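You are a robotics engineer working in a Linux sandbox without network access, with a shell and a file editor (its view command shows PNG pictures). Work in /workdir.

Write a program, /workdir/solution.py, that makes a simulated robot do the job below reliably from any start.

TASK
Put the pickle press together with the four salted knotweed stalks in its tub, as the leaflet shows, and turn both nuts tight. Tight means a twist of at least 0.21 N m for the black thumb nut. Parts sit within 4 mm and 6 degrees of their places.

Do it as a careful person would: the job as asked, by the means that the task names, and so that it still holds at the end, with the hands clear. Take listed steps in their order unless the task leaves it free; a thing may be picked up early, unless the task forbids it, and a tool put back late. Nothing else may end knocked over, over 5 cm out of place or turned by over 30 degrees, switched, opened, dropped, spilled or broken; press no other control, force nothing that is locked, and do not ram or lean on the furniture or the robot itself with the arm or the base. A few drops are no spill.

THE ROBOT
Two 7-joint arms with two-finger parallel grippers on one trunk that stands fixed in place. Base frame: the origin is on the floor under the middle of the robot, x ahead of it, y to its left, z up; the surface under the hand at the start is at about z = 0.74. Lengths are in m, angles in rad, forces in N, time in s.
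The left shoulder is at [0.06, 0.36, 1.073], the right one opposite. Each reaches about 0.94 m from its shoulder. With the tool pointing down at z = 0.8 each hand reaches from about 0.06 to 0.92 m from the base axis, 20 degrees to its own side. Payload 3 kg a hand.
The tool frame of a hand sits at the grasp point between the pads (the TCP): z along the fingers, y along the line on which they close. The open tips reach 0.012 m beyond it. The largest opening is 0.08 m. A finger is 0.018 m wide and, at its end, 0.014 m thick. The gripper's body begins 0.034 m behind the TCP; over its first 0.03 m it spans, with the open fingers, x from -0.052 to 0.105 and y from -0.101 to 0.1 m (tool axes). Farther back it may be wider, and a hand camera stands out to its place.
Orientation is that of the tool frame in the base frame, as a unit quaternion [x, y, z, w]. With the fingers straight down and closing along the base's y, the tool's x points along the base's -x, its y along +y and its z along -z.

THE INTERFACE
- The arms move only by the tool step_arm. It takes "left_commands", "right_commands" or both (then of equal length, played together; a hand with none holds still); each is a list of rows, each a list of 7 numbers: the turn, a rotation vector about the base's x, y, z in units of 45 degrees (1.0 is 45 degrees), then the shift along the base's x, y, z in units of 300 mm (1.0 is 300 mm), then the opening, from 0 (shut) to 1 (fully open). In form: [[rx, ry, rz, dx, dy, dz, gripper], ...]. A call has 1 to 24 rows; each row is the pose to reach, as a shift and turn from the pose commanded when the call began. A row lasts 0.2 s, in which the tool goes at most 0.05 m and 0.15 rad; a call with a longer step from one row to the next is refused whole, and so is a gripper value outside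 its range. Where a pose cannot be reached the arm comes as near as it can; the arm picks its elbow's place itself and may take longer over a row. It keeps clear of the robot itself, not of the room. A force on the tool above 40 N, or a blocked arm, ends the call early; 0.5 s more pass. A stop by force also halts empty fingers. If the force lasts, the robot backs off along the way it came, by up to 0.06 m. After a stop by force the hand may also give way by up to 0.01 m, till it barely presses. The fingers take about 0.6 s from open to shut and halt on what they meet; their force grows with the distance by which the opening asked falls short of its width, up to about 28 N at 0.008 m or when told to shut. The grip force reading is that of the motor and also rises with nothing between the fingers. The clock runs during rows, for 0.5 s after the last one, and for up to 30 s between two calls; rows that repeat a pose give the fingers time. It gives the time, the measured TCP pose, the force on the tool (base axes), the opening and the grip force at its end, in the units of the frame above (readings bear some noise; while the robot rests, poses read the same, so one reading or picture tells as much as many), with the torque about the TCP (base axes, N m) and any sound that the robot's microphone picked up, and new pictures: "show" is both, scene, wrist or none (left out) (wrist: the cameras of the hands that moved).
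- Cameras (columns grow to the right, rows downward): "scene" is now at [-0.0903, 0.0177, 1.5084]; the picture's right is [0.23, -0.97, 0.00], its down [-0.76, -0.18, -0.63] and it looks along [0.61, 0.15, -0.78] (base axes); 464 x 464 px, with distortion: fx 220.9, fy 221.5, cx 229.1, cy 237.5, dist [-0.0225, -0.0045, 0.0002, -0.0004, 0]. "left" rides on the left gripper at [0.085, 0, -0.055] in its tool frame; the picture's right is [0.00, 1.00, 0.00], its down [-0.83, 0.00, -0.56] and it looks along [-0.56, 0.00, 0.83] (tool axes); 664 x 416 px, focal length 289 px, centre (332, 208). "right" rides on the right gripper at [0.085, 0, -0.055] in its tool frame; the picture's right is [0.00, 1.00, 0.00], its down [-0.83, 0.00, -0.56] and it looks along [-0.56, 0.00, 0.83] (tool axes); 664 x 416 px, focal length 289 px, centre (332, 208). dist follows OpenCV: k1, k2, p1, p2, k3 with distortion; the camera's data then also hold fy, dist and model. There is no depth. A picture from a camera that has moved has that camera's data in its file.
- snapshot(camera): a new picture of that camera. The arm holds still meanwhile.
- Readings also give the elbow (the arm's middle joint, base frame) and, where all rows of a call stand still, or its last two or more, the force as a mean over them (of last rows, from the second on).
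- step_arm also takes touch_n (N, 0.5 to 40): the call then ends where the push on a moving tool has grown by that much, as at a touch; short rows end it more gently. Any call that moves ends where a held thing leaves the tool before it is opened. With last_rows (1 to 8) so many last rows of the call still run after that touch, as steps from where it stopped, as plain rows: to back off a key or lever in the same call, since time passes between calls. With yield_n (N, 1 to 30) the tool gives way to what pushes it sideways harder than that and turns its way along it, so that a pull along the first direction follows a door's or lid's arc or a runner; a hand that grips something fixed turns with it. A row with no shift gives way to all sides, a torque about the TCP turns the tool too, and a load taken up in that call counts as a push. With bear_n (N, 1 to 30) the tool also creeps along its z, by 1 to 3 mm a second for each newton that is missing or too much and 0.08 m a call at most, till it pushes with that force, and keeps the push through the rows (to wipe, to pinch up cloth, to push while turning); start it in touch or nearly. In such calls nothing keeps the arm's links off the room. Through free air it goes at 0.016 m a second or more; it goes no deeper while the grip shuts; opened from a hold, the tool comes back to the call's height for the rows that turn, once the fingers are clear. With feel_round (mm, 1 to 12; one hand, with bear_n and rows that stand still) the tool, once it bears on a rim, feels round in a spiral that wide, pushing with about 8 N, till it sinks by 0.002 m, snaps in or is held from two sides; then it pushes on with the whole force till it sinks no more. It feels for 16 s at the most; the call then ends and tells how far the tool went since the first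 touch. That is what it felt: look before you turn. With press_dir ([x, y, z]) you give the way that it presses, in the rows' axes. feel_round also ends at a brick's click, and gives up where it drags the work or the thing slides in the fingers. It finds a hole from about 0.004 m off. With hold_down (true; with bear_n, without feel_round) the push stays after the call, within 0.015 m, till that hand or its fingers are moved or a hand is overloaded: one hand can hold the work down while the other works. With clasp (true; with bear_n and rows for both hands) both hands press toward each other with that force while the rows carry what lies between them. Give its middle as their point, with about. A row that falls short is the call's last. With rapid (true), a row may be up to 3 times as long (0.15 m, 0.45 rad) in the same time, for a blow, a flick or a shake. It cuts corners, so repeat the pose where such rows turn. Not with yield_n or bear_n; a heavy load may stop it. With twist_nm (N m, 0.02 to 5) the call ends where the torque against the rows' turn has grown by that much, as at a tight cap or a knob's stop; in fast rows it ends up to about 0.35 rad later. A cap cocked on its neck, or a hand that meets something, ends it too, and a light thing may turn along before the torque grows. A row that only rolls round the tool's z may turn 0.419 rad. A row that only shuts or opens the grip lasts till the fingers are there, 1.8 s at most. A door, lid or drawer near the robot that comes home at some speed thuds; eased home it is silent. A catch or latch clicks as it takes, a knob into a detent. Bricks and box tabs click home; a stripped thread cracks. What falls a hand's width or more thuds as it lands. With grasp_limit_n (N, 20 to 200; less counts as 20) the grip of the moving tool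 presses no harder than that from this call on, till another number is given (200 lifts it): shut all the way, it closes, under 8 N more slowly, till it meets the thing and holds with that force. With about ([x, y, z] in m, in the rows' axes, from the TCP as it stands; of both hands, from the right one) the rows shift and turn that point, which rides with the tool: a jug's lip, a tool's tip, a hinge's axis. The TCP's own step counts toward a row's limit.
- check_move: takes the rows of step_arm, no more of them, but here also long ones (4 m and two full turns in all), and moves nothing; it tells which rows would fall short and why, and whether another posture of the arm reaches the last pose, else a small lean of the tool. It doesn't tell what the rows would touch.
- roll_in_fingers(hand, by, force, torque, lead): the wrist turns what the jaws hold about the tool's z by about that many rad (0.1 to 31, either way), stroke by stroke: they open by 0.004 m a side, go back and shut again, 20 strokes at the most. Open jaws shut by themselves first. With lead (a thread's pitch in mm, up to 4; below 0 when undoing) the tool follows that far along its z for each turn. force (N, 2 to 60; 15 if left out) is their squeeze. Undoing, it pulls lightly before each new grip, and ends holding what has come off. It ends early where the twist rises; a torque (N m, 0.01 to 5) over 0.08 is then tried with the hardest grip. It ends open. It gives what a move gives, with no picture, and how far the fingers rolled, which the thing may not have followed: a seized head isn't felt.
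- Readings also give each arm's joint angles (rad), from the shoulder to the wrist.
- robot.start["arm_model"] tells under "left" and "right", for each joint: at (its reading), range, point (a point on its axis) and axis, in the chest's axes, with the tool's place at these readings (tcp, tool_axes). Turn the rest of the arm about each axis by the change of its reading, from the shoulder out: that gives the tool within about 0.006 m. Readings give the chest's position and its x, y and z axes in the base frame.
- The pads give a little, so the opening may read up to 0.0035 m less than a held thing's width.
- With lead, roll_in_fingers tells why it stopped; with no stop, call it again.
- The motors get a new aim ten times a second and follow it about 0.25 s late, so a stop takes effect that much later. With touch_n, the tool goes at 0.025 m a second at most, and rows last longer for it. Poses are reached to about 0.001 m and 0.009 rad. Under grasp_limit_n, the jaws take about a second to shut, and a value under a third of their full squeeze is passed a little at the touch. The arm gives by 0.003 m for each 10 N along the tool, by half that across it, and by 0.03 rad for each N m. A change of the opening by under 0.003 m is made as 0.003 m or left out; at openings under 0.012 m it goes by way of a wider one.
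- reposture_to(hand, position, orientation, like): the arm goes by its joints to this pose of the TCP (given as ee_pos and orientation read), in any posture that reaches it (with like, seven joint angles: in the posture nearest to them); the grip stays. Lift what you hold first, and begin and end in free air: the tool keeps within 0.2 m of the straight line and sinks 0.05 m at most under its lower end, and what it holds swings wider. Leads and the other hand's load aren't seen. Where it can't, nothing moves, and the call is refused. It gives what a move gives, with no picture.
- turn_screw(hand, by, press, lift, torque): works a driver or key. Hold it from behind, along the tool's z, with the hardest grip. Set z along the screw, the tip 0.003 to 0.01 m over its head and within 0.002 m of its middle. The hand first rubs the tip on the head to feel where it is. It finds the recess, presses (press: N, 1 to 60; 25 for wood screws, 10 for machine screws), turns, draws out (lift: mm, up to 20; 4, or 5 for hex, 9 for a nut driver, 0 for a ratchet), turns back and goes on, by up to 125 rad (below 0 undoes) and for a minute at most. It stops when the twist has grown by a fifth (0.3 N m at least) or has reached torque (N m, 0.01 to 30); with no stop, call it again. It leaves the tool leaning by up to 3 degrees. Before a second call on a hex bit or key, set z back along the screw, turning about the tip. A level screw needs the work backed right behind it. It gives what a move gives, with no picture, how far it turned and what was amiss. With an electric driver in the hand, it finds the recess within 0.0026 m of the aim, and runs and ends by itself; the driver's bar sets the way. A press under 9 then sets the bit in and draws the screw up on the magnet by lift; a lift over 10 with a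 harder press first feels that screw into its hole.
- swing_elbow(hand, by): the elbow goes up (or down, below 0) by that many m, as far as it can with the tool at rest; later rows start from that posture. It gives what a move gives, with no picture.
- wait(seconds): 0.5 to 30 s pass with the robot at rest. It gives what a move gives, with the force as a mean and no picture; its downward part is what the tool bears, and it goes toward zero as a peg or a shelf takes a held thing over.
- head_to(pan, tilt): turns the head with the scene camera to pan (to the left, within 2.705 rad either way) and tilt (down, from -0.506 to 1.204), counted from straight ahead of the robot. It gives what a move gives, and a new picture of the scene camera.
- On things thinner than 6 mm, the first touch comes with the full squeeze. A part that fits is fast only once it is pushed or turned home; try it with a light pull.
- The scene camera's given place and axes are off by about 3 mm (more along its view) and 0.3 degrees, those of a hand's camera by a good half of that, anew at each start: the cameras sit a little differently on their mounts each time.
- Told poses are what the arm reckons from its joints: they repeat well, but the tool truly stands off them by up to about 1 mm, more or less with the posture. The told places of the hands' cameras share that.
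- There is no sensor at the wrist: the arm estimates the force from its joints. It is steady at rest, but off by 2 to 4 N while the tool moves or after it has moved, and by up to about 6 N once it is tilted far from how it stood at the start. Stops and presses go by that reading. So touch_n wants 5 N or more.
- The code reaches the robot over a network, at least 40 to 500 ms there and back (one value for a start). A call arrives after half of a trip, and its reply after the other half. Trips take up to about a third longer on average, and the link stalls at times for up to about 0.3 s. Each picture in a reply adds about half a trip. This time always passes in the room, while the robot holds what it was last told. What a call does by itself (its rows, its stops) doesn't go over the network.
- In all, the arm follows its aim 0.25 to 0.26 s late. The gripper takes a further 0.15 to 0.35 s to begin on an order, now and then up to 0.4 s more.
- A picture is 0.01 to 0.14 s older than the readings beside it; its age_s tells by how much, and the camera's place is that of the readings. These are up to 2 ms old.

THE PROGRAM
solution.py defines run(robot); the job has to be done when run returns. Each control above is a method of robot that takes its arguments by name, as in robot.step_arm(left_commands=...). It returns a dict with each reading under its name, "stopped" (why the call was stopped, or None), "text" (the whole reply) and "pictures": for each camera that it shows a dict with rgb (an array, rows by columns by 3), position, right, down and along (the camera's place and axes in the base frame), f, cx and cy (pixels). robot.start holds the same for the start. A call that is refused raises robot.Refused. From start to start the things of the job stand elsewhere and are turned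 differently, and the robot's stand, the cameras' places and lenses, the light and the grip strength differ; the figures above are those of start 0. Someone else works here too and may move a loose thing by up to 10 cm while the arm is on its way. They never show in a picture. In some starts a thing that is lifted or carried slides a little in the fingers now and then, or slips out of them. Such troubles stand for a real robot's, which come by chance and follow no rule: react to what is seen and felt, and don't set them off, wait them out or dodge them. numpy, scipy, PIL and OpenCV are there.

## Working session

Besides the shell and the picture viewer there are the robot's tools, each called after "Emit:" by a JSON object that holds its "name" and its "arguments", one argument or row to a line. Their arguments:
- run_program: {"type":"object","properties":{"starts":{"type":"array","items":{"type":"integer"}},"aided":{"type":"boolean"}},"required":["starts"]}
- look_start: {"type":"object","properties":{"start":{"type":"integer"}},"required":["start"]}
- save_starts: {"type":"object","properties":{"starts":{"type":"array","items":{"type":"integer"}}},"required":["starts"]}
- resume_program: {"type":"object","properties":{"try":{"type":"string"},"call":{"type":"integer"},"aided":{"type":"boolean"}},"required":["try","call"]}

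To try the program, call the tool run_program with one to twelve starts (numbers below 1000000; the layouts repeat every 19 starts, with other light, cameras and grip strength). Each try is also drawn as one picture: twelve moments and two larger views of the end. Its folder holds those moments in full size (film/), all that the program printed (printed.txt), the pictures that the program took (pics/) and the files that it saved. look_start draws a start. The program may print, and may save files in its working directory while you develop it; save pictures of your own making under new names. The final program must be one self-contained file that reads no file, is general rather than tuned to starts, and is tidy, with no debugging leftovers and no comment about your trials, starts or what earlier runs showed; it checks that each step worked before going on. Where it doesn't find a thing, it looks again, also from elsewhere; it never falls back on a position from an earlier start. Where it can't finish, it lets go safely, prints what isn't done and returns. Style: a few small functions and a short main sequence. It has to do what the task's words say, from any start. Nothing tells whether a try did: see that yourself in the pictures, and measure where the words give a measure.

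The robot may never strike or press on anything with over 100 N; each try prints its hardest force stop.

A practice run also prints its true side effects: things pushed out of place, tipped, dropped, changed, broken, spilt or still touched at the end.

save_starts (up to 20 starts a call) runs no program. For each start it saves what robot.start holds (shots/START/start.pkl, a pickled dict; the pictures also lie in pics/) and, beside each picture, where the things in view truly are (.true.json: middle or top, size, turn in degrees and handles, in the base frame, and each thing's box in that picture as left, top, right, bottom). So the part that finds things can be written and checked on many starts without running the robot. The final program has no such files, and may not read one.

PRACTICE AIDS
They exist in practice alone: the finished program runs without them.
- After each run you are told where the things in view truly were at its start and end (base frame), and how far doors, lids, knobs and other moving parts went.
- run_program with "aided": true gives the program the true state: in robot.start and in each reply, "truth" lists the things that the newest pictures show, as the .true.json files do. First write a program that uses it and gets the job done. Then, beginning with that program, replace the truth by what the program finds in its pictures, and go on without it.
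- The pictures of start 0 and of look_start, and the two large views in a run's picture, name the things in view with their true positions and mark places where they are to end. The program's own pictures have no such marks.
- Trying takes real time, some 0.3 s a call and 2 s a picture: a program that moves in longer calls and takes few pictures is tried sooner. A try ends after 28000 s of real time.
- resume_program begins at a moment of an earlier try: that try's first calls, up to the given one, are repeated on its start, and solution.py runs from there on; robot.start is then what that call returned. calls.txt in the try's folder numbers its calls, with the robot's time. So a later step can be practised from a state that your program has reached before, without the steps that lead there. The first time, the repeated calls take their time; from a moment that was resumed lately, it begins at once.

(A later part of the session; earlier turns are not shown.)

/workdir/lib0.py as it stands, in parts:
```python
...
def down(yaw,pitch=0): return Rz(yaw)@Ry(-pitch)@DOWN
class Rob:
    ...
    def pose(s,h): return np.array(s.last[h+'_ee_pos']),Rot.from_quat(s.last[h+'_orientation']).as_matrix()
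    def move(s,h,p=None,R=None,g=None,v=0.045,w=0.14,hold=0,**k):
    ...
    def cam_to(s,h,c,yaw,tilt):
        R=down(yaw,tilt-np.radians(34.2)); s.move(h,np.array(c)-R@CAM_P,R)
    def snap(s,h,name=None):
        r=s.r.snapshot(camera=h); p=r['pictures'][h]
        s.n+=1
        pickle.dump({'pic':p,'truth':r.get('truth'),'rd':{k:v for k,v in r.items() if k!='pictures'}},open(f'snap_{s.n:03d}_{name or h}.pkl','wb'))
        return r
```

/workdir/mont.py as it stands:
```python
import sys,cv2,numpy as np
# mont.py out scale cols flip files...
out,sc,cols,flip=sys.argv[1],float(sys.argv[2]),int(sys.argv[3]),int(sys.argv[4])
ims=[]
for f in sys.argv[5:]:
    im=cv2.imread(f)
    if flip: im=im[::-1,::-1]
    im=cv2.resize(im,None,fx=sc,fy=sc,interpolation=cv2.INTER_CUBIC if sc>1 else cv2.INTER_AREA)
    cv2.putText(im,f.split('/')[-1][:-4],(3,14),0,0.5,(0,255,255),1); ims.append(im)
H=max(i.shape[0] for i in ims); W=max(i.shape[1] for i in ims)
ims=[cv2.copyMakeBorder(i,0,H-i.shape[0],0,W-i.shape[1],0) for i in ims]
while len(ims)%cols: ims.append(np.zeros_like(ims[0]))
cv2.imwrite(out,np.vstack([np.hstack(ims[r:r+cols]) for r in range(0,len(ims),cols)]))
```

View /workdir/v/a.png

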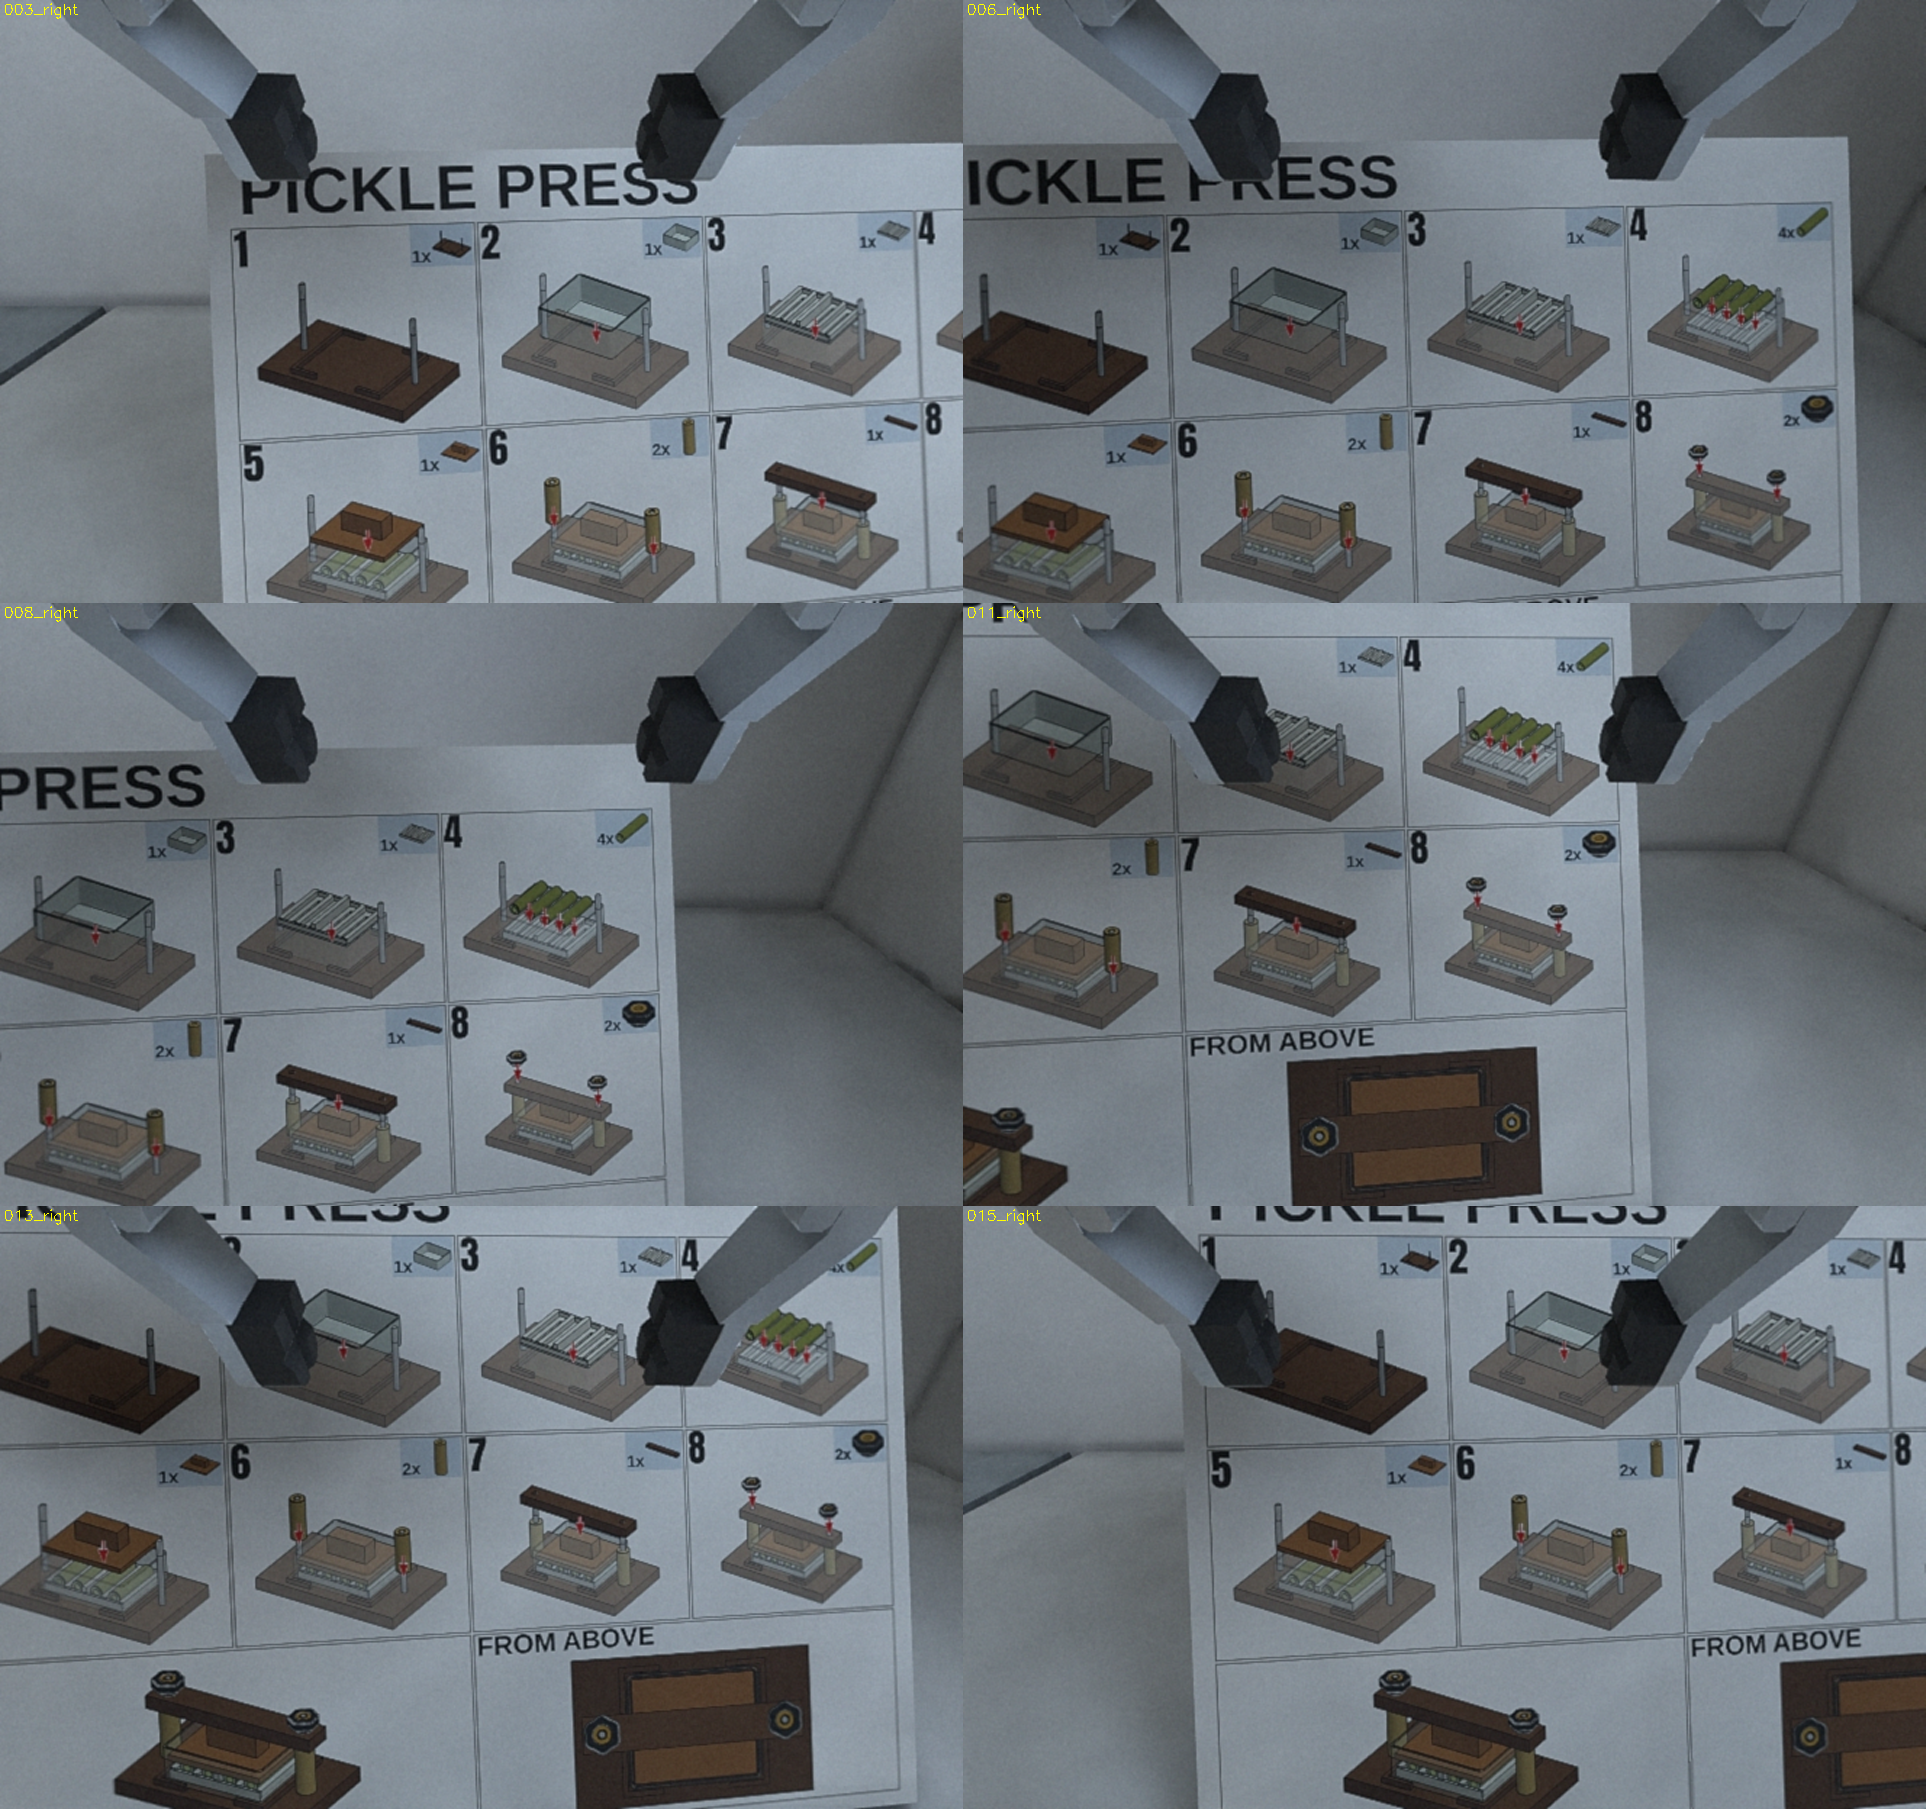

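```bash
cd /workdir; P=runs/002_start0/pics; python3 mont.py v/a.png 1.45 2 1 $P/019_right.png $P/021_right.png $P/024_right.png $P/027_left.png;  python3 mont.py v/b.png 1.45 2 1  $P/030_left.png $P/032_left.png $P/034_left.png $P/037_left.png
```

```text
(no output)
```

View /workdir/v/a.png

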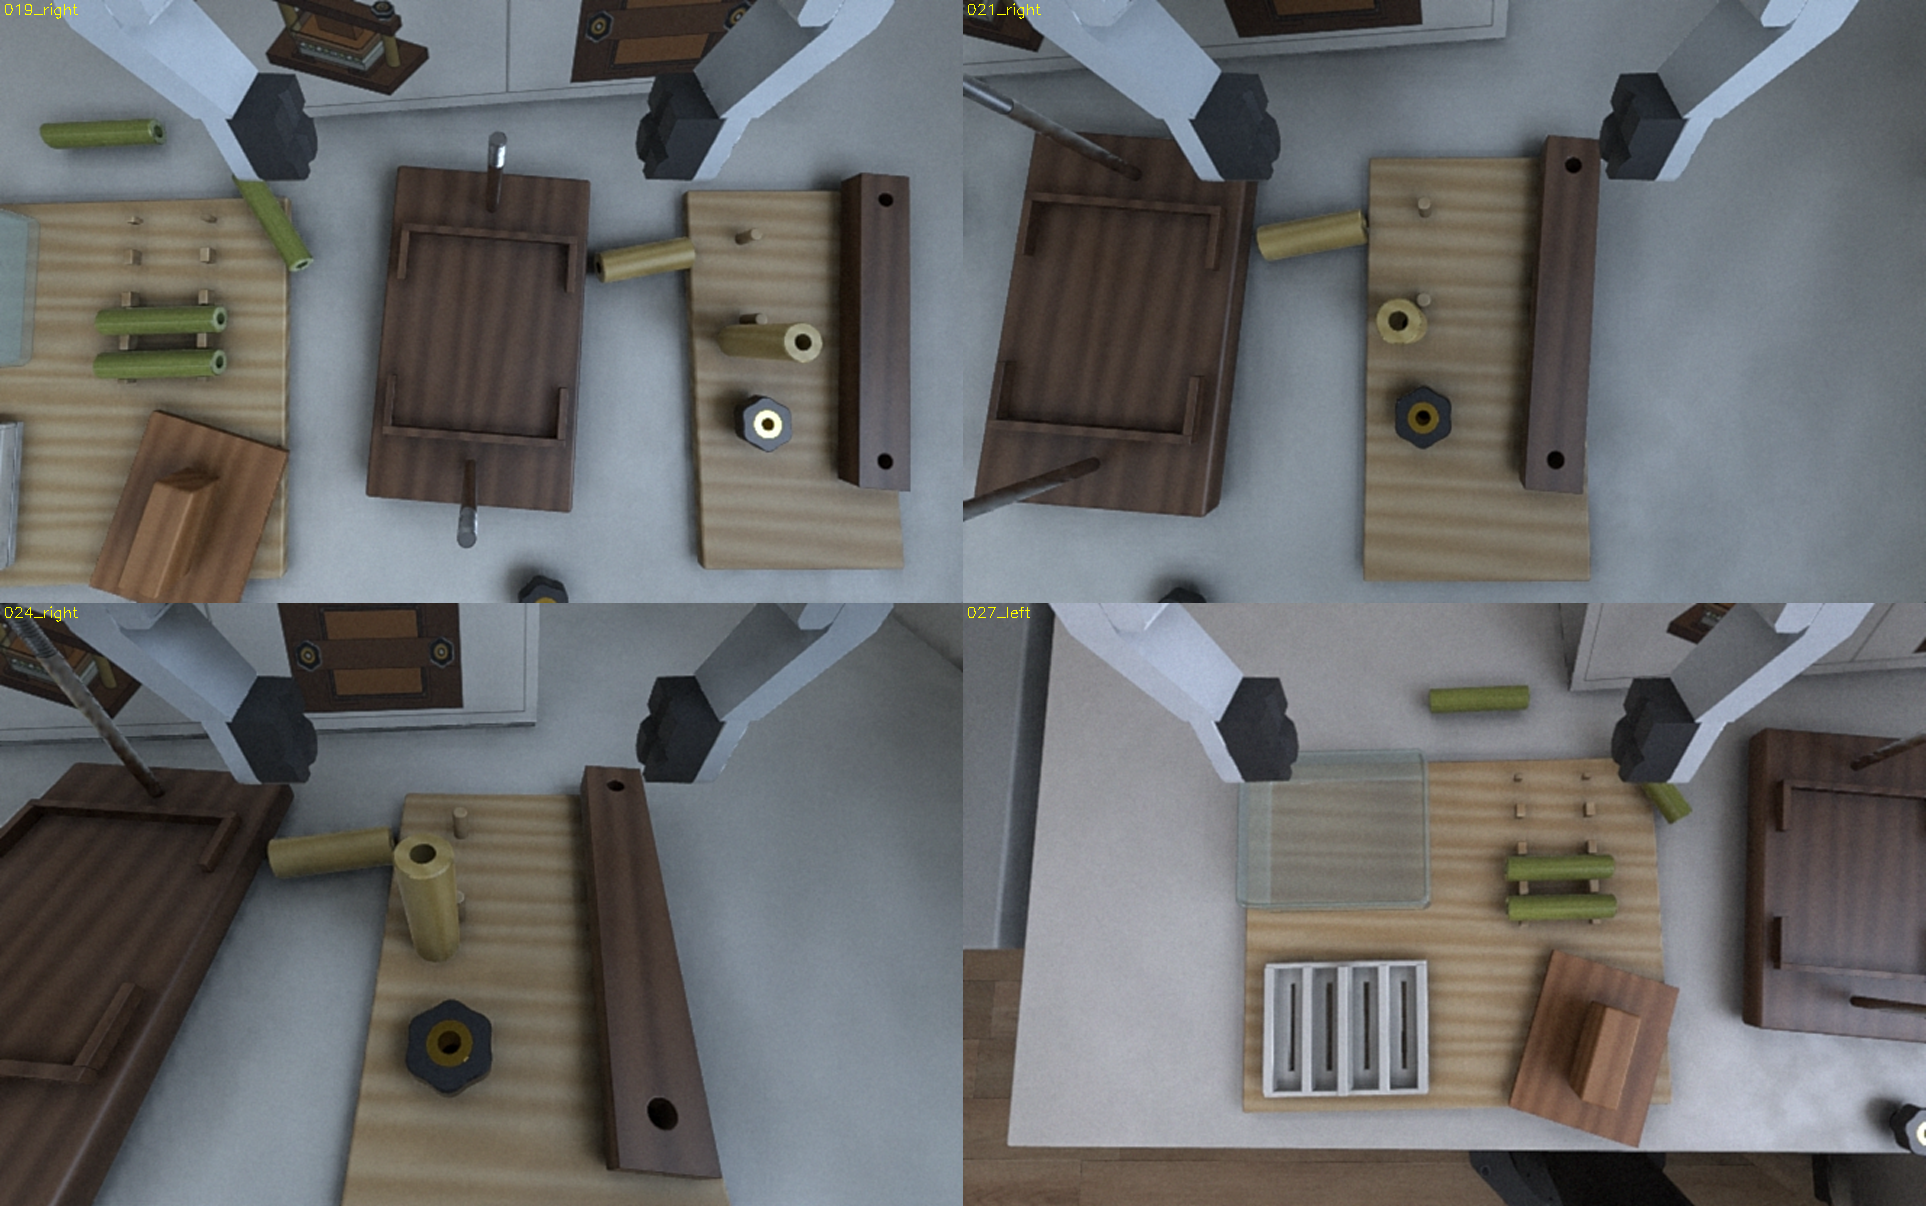

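View /workdir/v/b.png

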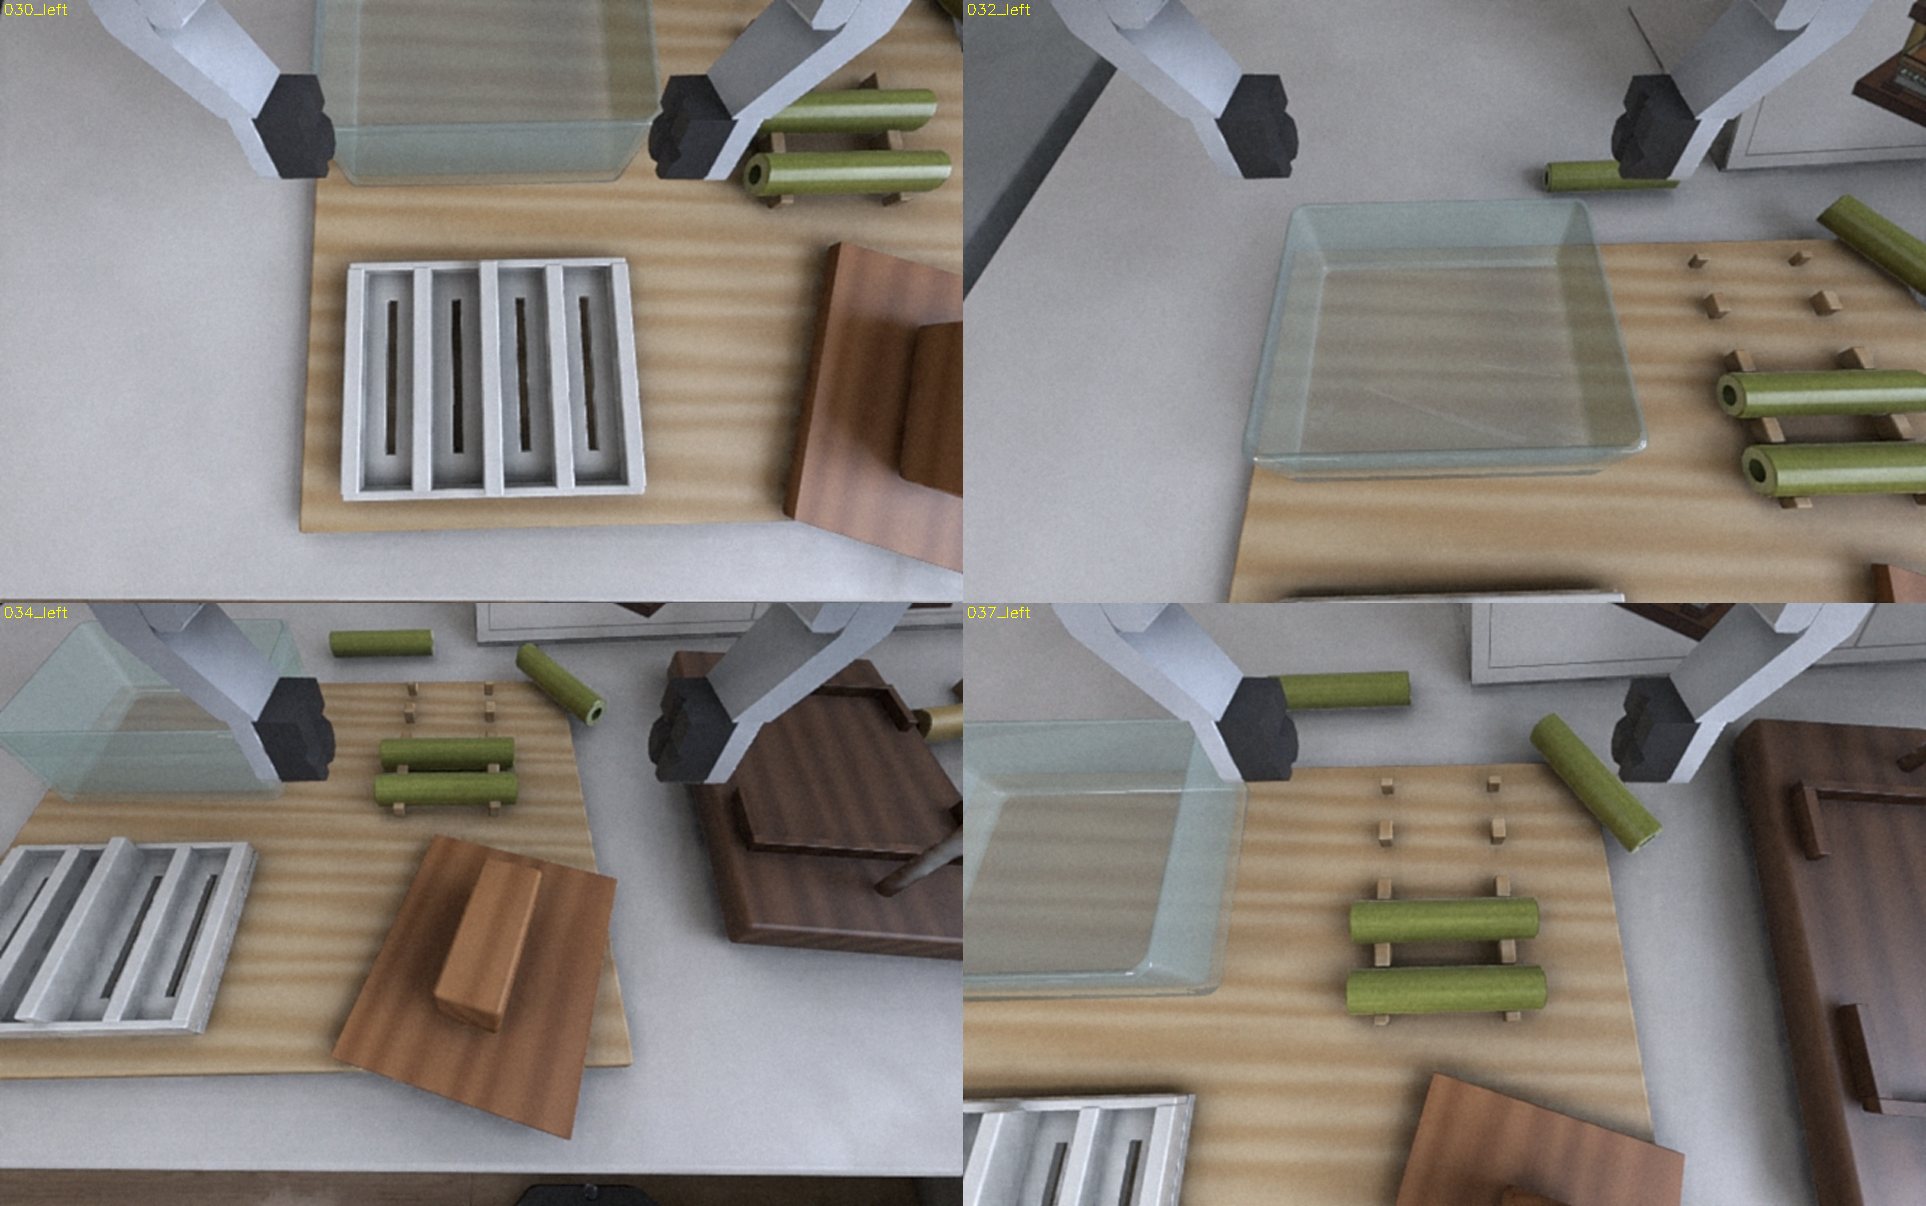

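```bash
cd /workdir; cat lib0.py > solution.py; cat >> solution.py <<'E'
def run(robot):
    b=Rob(robot); rad=np.radians
    b.move('left',[0.42,0.15,1.0],down(0))
    b.move('right',[0.42,-0.2,1.05],down(rad(45)))
    b.cam_to('right',[0.42,-0.13,1.06],rad(90),rad(80)); b.snap('right')
    for yaw,g in[(-90,1),(-90,0.25),(90,0.25),(90,0)]:
        b.move('left',[0.42,0.08,1.0],down(rad(yaw)),g=g,hold=4) if yaw<0 else b.move('left',[0.42,0.11,1.0],down(rad(0)),g=g) and b.move('left',[0.42,0.08,1.0],down(rad(yaw)),g=g,hold=4)
        r=b.snap('right'); print(b.last['text'])
    b.move('left',[0.42,0.13,1.0],down(0),g=1)
    b.cam_to('right',[0.42,-0.13,1.0],rad(90),rad(90)); b.snap('right')
    b.move('left',[0.42,0.07,1.0],down(rad(-90)),g=0.4,hold=3); b.snap('right')
    b.move('left',[0.42,0.03,1.01],down(rad(-90)),g=0.4,hold=3); b.snap('right')
    b.move('left',[0.42,0.3,1.05],down(0),g=1)
    b.move('right',[0.45,-0.1,1.05],down(rad(45)))
    for c,y,t in [([0.46,-0.2,0.93],90,55),([0.54,-0.12,0.92],90,60),([0.38,-0.12,0.92],90,60),([0.46,-0.06,0.97],90,15),([0.46,0,0.97],45,0),([0.3,0,0.97],0,40),([0.33,-0.1,0.97],45,40),([0.21,-0.043,0.85],0,60),([0.3,-0.2,0.87],0,60)]:
        b.cam_to('right',c,rad(y),rad(t)); b.snap('right')
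    b.move('right',[0.45,-0.3,1.05],down(0))
    for c,y,t in [([0.49,0.5,0.86],-90,60),([0.36,0.48,0.85],-90,55),([0.36,0.36,0.90],-90,5),([0.49,0.36,0.93],-90,5),([0.33,0.36,0.87],0,60),([0.24,0.35,0.85],0,55),([0.22,0.18,0.86],0,55)]:
        b.move('left',b.pose('left')[0]+[0,0,0.04])
        b.cam_to('left',c,rad(y),rad(t)); b.snap('left')
    print(robot.check_move(left_commands=[[0,0,0,0,0,0.3,1],[0,0,0,3,0,0.3,1]]))
E
```

```text
(no output)
```

Emit:
{"name": "run_program", "arguments": {
  "starts": [0],
  "aided": true
}}

```text
start 0: the program ran to its end; ended at 100 s after 64 calls; force stops 0; side effects: none; picture: runs/003_start0/film.png
truly, at the start (base frame, m): press base middle [0.461, -0.004, 0.798], turned -5.0 degrees; pickle tub middle [0.489, 0.353, 0.771], turned -88.0 degrees; drain grid middle [0.359, 0.35, 0.758], turned -88.0 degrees; pressing plate middle [0.346, 0.179, 0.767], turned 163.0 degrees; salted knotweed stalk middle [0.442, 0.202, 0.757], turned -88.0 degrees; salted knotweed stalk middle [0.47, 0.203, 0.757], turned -88.0 degrees; salted knotweed stalk middle [0.537, 0.135, 0.757], turned -147.0 degrees; salted knotweed stalk middle [0.6, 0.258, 0.748], turned 93.0 degrees; press bar middle [0.465, -0.259, 0.757], turned -5.0 degrees; bamboo sleeve middle [0.511, -0.113, 0.75], turned 10.0 degrees; bamboo sleeve middle [0.456, -0.171, 0.78], turned -70.0 degrees; black thumb nut middle [0.405, -0.18, 0.757], turned 90.0 degrees; black thumb nut middle [0.291, -0.043, 0.748], turned -18.0 degrees; pickle press leaflet middle [0.721, -0.014, 0.873], turned -86.0 degrees; pickling board middle [0.427, 0.277, 0.749], turned -88.0 degrees; fittings board middle [0.435, -0.21, 0.753], turned -90.0 degrees
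truly, at the end (base frame, m): press base middle [0.461, -0.004, 0.798], turned -5.0 degrees; pickle tub middle [0.489, 0.353, 0.771], turned -88.0 degrees; drain grid middle [0.359, 0.35, 0.758], turned -88.0 degrees; pressing plate middle [0.346, 0.179, 0.767], turned 163.0 degrees; salted knotweed stalk middle [0.442, 0.202, 0.757], turned -88.0 degrees; salted knotweed stalk middle [0.47, 0.203, 0.757], turned -88.0 degrees; salted knotweed stalk middle [0.537, 0.135, 0.757], turned -147.0 degrees; salted knotweed stalk middle [0.6, 0.258, 0.748], turned 93.0 degrees; press bar middle [0.465, -0.259, 0.757], turned -5.0 degrees; bamboo sleeve middle [0.511, -0.113, 0.75], turned 10.0 degrees; bamboo sleeve middle [0.456, -0.171, 0.78], turned -70.0 degrees; black thumb nut middle [0.405, -0.18, 0.757], turned 90.0 degrees; black thumb nut middle [0.291, -0.043, 0.748], turned -18.0 degrees; pickling board middle [0.427, 0.277, 0.749], turned -88.0 degrees; fittings board middle [0.435, -0.21, 0.753], turned -90.0 degrees; pickle press leaflet middle [0.721, -0.014, 0.873], turned -86.0 degrees
 (row 1: the arm would meet the robot's body; short by 0.09 m and 0.0 rad; no clear posture reaches the last pose from here)", 'truth': [{'name': 'press base', 'centre': [0.461, -0.004, 0.798], 'size': [0.215, 0.13, 0.116], 'yaw': -5.0, 'tilt': 0, 'foot_top_z': [0.74, 0.856]}, {'name': 'pickle tub', 'centre': [0.489, 0.353, 0.771], 'size': [0.12, 0.1, 0.045], 'yaw': -88.0, 'tilt': 0, 'foot_top_z': [0.749, 0.794]}, {'name': 'drain grid', 'centre': [0.359, 0.35, 0.758], 'size': [0.111, 0.089, 0.019], 'yaw': -88.0, 'tilt': 0, 'foot_top_z': [0.749, 0.768]}, {'name': 'pressing plate', 'centre': [0.346, 0.179, 0.767], 'size': [0.111, 0.09, 0.036], 'yaw': 163.0, 'tilt': 0, 'foot_top_z':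 [0.749, 0.785]}, {'name': 'salted knotweed stalk', 'centre': [0.442, 0.202, 0.757], 'size': [0.074, 0.017, 0.017], 'yaw': -88.0, 'tilt': 5, 'foot_top_z': [0.748, 0.767]}, {'name': 'salted knotweed stalk', 'centre': [0.47, 0.203, 0.757], 'size': [0.074, 0.017, 0.017], 'yaw': -88.0, 'tilt': 5, 'foot_top_z': [0.748, 0.767]}, {'name': 'salted knotweed stalk', 'centre': [0.537, 0.135, 0.757], 'size': [0.074, 0.017, 0.017], 'yaw': -147.0, 'tilt': 8, 'foot_top_z': [0.748, 0.767]}, {'name': 'salted knotweed stalk', 'centre': [0.6, 0.258, 0.748], 'size': [0.074, 0.017, 0.017], 'yaw': 93.0, 'tilt': 0, 'foot_top_z': [0.74, 0.757]}, {'name': 'press bar', 'centre': [0.465, -0.259, 0.757], 'size': [0.2, 0.032, 0.016], 'yaw': -5.0, 'tilt': 0, 'foot_top_z': [0.749, 0.765]}, {'name': 'bamboo sleeve', 'centre': [0.511, -0.113, 0.75], 'size': [0.021, 0.021, 0.062], 'yaw': 10.0, 'tilt': 90, 'foot_top_z': [0.736, 0.763]}, {'name': 'bamboo sleeve', 'centre': [0.456, -0.171, 0.78], 'size': [0.021, 0.021, 0.062], 'yaw': -70.0, 'tilt': 0, 'foot_top_z': [0.749, 0.81]}, {'name': 'black thumb nut', 'centre': [0.405, -0.18, 0.757], 'size': [0.033, 0.029, 0.017], 'yaw': 90.0, 'tilt': 0, 'foot_top_z': [0.749, 0.766]}, {'name': 'black thumb nut', 'centre': [0.291, -0.043, 0.748], 'size': [0.033, 0.029, 0.017], 'yaw': -18.0, 'tilt': 0, 'foot_top_z': [0.74, 0.757]}, {'name': 'pickling board', 'centre': [0.427, 0.277, 0.749], 'size': [0.3, 0.25, 0.018], 'yaw': -88.0, 'tilt': 0, 'foot_top_z': [0.74, 0.757]}, {'name': 'fittings board', 'centre': [0.435, -0.21, 0.753], 'size': [0.13, 0.25, 0.026], 'yaw': -90.0, 'tilt': 0, 'foot_top_z': [0.74, 0.766]}, {'name': 'pickle press leaflet', 'centre': [0.721, -0.014, 0.873], 'size': [0.42, 0.193, 0.265], 'yaw': -86.0, 'tilt': 0, 'foot_top_z': [0.74, 1.005]}], 'pictures':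 {}}
```

```bash
cd /workdir; R=$(ls -d runs/* | tail -1); echo $R; ls $R/pics/*.png | xargs -n1 basename | tr '\n' ' '; tail -42 $R/printed.txt | cut -c1-900
```

```text
runs/003_start0
000_left.png 000_right.png 000_scene.png 005_right.png 007_right.png 010_right.png 014_right.png 018_right.png 021_right.png 024_right.png 027_right.png 032_right.png 034_right.png 037_right.png 039_right.png 041_right.png 044_right.png 047_right.png 049_right.png 052_right.png 057_left.png 061_left.png 064_left.png 068_left.png 072_left.png 075_left.png 079_left.png right_joint angles: [0.941, -0.354, -0.305, 2.555, 0.974, 0.637, -1.667]
right_elbow: [0.059, -0.4031, 1.3969]
left joints allow a turn about the tool's z of: [5.76, 0.0]
chest position: [0.0, -0.0003, 1.073]
chest axes: [[1.0, 0.0, 0.0], [0.0, 1.0, 0.0], [0.0, 0.0, 1.0]]
head pan, tilt: [0.236, 0.895]
t: 28.1
left_ee_pos: [0.4203, 0.0809, 0.9995]
left_orientation: [-0.707, 0.708, 0.0, 0.0]
left_wrist_force: [0.3, 0.6, -0.3]
left_mean force: [0.56, 0.9, 0.04]
left_wrist_torque: [-0.12, -0.12, 0.01]
left_gripper_width: 0.0
left_gripper_force: 21.3
left_joint angles: [-0.065, -0.236, 0.717, 2.468, 0.202, 0.864, 2.075]
left_elbow: [0.0501, 0.305, 1.395]
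right_ee_pos: [0.4203, -0.0309, 1.0826]
right_orientation: [-0.65, 0.652, 0.274, 0.278]
right_wrist_force: [0.8, -1.7, -2.0]
right_mean force: [0.79, -1.7, -2.09]
right_wrist_torque: [0.14, 0.0, -0.04]
right_gripper_width: 0.08
right_gripper_force: 0.0
right_joint angles: [0.941, -0.354, -0.305, 2.555, 0.974, 0.637, -1.667]
right_elbow: [0.059, -0.4031, 1.3969]
left joints allow a turn about the tool's z of: [5.76, 0.0]
chest position: [0.0, -0.0003, 1.073]
chest axes: [[1.0, 0.0, 0.0], [0.0, 1.0, 0.0], [0.0, 0.0, 1.0]]
head pan, tilt: [0.236, 0.895]
short left [0.339 0.35  0.869] [0.339 0.35  0.828] ght_joint angles: [2.328, 0.71, -2.253, 2.546, 0.578, 1.162, -0.311]
right_elbow: [-0.0081, -0.195, 1.346]
left joints allow a turn about the tool's z of: [6.283, 0.0]
chest position: [0.0, -0.0003, 1.073]
chest axes: [[1.0, 0.0, 0.0], [0.0, 1.0, 0.0], [0.0, 0.0, 1.0]]
head pan, tilt: [0.236, 0.895]
short left [0.319 0.18  0.839] [0.339 0.35  0.828] ght_joint angles: [2.328, 0.71, -2.253, 2.546, 0.578, 1.162, -0.311]
right_elbow: [-0.0081, -0.195, 1.346]
left joints allow a turn about the tool's z of: [6.283, 0.0]
chest position: [0.0, -0.0003, 1.073]
chest axes: [[1.0, 0.0, 0.0], [0.0, 1.0, 0.0], [0.0, 0.0, 1.0]]
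head pan, tilt: [0.236, 0.895]
{'stopped': None, 'text': "left hand would fall short: row 1, 2 (row 1: the arm would meet the robot's body; short by 0.09 m and 0.0 rad; no clear posture reaches the last pose from here)", 'left hand would fall short': "row 1, 2 (row 1: the arm would meet the robot's body; short by 0.09 m and 0.0 rad; no clear posture reaches the last pose from here)", 'truth': [{'name': 'press base', 'centre': [0.461, -0.004, 0.798], 'size': [0.215, 0.13, 0.116], 'yaw': -5.0, 'tilt': 0, 'foot_top_z': [0.74, 0.856]}, {'name': 'pickle tub', 'centre': [0.489, 0.353, 0.771], 'size': [0.12, 0.1, 0.045], 'yaw': -88.0, 'tilt': 0, 'foot_top_z': [0.749, 0.794]}, {'name': 'drain grid', 'centre': [0.359, 0.35, 0.758], 'size': [0.111, 0.089, 0.019], 'yaw': -88.0, 'tilt': 0, 'foot_top_z': [0.749, 0.768]}, {'name': 'pressing plate', 'centre': [0.346, 0.179, 0.767], 'size': [0.111, 0.09, 0.036], 'yaw': 163.0, 'tilt':
```

```bash
cd /workdir; P=runs/003_start0/pics; python3 mont.py v/a.png 1.2 2 1 $P/{005,007,010,014,018,021,024,027}_right.png
```

```text
(no output)
```

View /workdir/v/a.png

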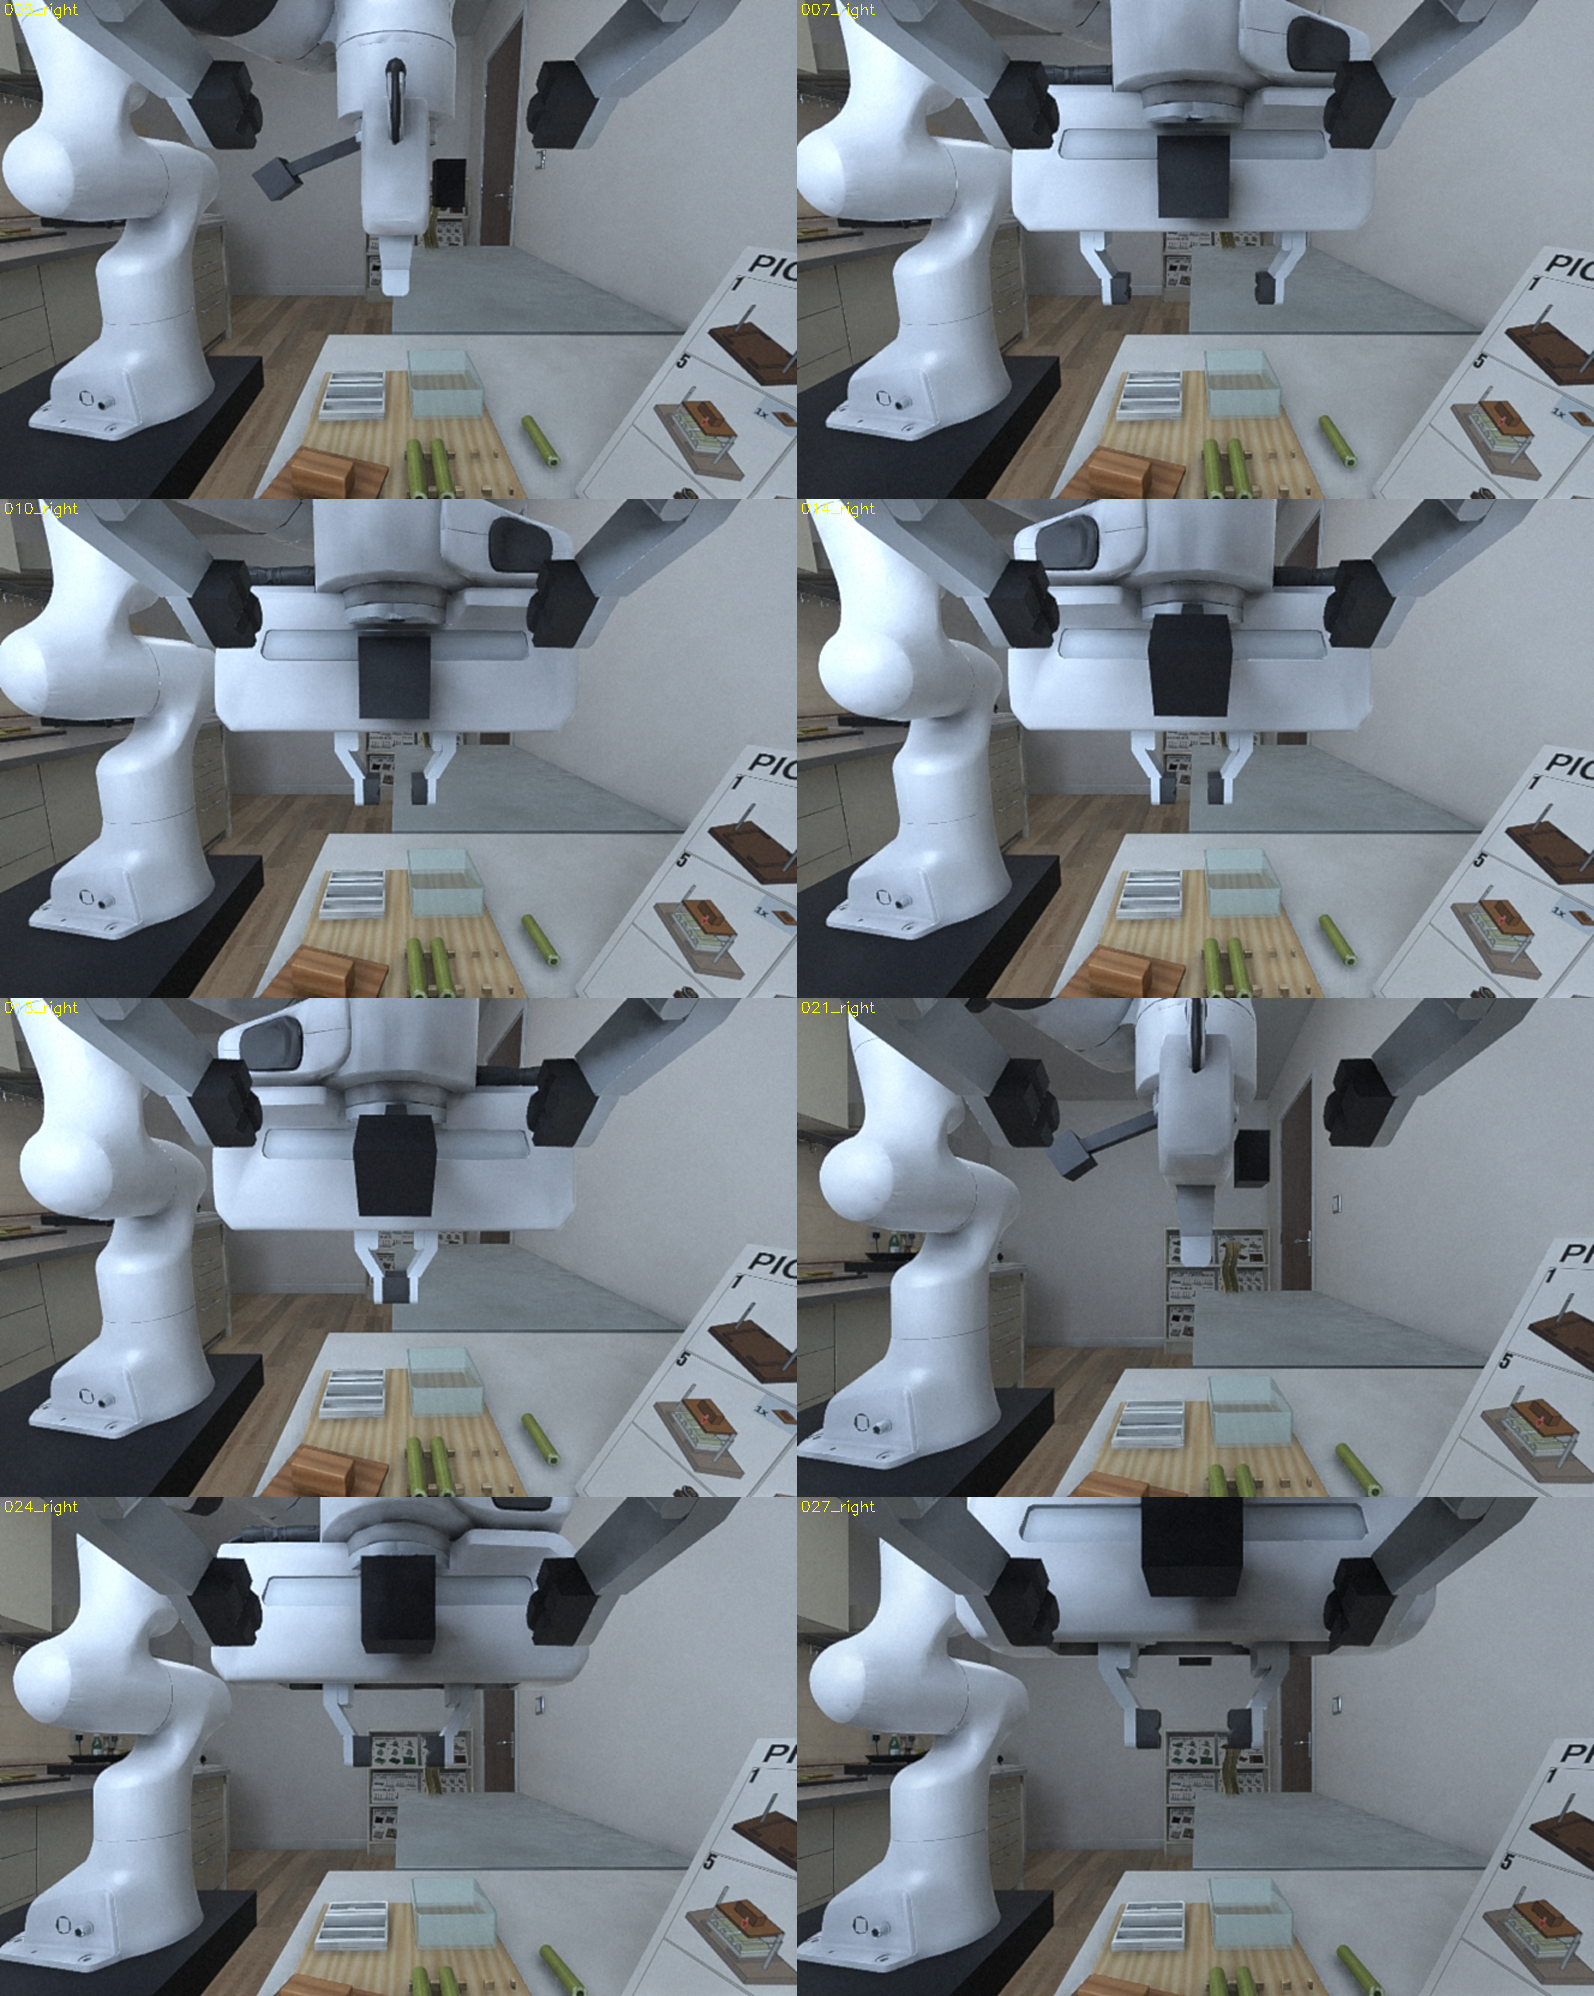

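```bash
cd /workdir; cat > rect.py <<'E'
import json,cv2,numpy as np
def load(f):
    j=json.load(open(f[:-4]+'.json')); j['rgb']=cv2.imread(f)[:,:,::-1].copy()
    for k in('position','right','down','along'): j[k]=np.array(j[k])
    return j
def proj(p,X):
    d=X-p['position']; z=d@p['along']
    return np.stack([p['cx']+p['f']*(d@p['right'])/z,p['cy']+p['f']*(d@p['down'])/z],-1)
def rect(p,O,U,V,ur,vr,s=6,step=10,gain=1.4):
    u=np.arange(ur[0]*s,ur[1]*s)/s; v=np.arange(vr[1]*s,vr[0]*s,-1)/s
    X=np.array(O)+u[None,:,None]*np.array(U)/1000+v[:,None,None]*np.array(V)/1000
    q=proj(p,X).astype(np.float32)
    im=cv2.remap(p['rgb'],q[...,0],q[...,1],cv2.INTER_CUBIC)[:,:,::-1]
    im=np.clip(im*gain,0,255).astype(np.uint8); o=im.copy()
    for a in range(int(np.ceil(ur[0]/step))*step,int(ur[1]),step):
        x=int((a-ur[0])*s); cv2.line(o,(x,0),(x,o.shape[0]),(0,255,255),1)
    for a in range(int(np.ceil(vr[0]/step))*step,int(vr[1]),step):
        y=int((vr[1]-a)*s); cv2.line(o,(0,y),(o.shape[1],y),(0,255,255),1)
    im=cv2.addWeighted(im,.7,o,.3,0)
    for a in range(int(np.ceil(ur[0]/step))*step,int(ur[1]),step): cv2.putText(im,str(a),(int((a-ur[0])*s)+1,10),0,.35,(0,0,255),1)
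    for a in range(int(np.ceil(vr[0]/step))*step,int(vr[1]),step): cv2.putText(im,str(a),(0,int((vr[1]-a)*s)-1),0,.35,(0,0,255),1)
    return im
def stack(l,cols):
    H=max(i.shape[0] for i in l); W=max(i.shape[1] for i in l)
    l=[cv2.copyMakeBorder(i,0,H-i.shape[0]+3,0,W-i.shape[1]+3,0) for i in l]
    while len(l)%cols: l.append(np.zeros_like(l[0]))
    return np.vstack([np.hstack(l[r:r+cols]) for r in range(0,len(l),cols)])
E
python3 - <<'E'
from rect import *
P='runs/003_start0/pics/'
a=rect(load(P+'027_right.png'),[0.42,0.03-0.009,1.01],[1,0,0],[0,0,1],(-60,60),(-20,50),s=7)
b=rect(load(P+'005_right.png'),[0.42,0.15-0.095,1.0],[1,0,0],[0,0,1],(-60,60),(-20,120),s=5)
c=rect(load(P+'005_right.png'),[0.42,0.15-0.017,1.0],[1,0,0],[0,0,1],(-115,60),(-20,120),s=5)
d=rect(load(P+'007_right.png'),[0.42,0.08-0.01,1.0],[1,0,0],[0,0,1],(-115,115),(20,130),s=3.7)
cv2.imwrite('v/a.png',stack([a,d,b,c],2))
E
```

```text
(no output)
```

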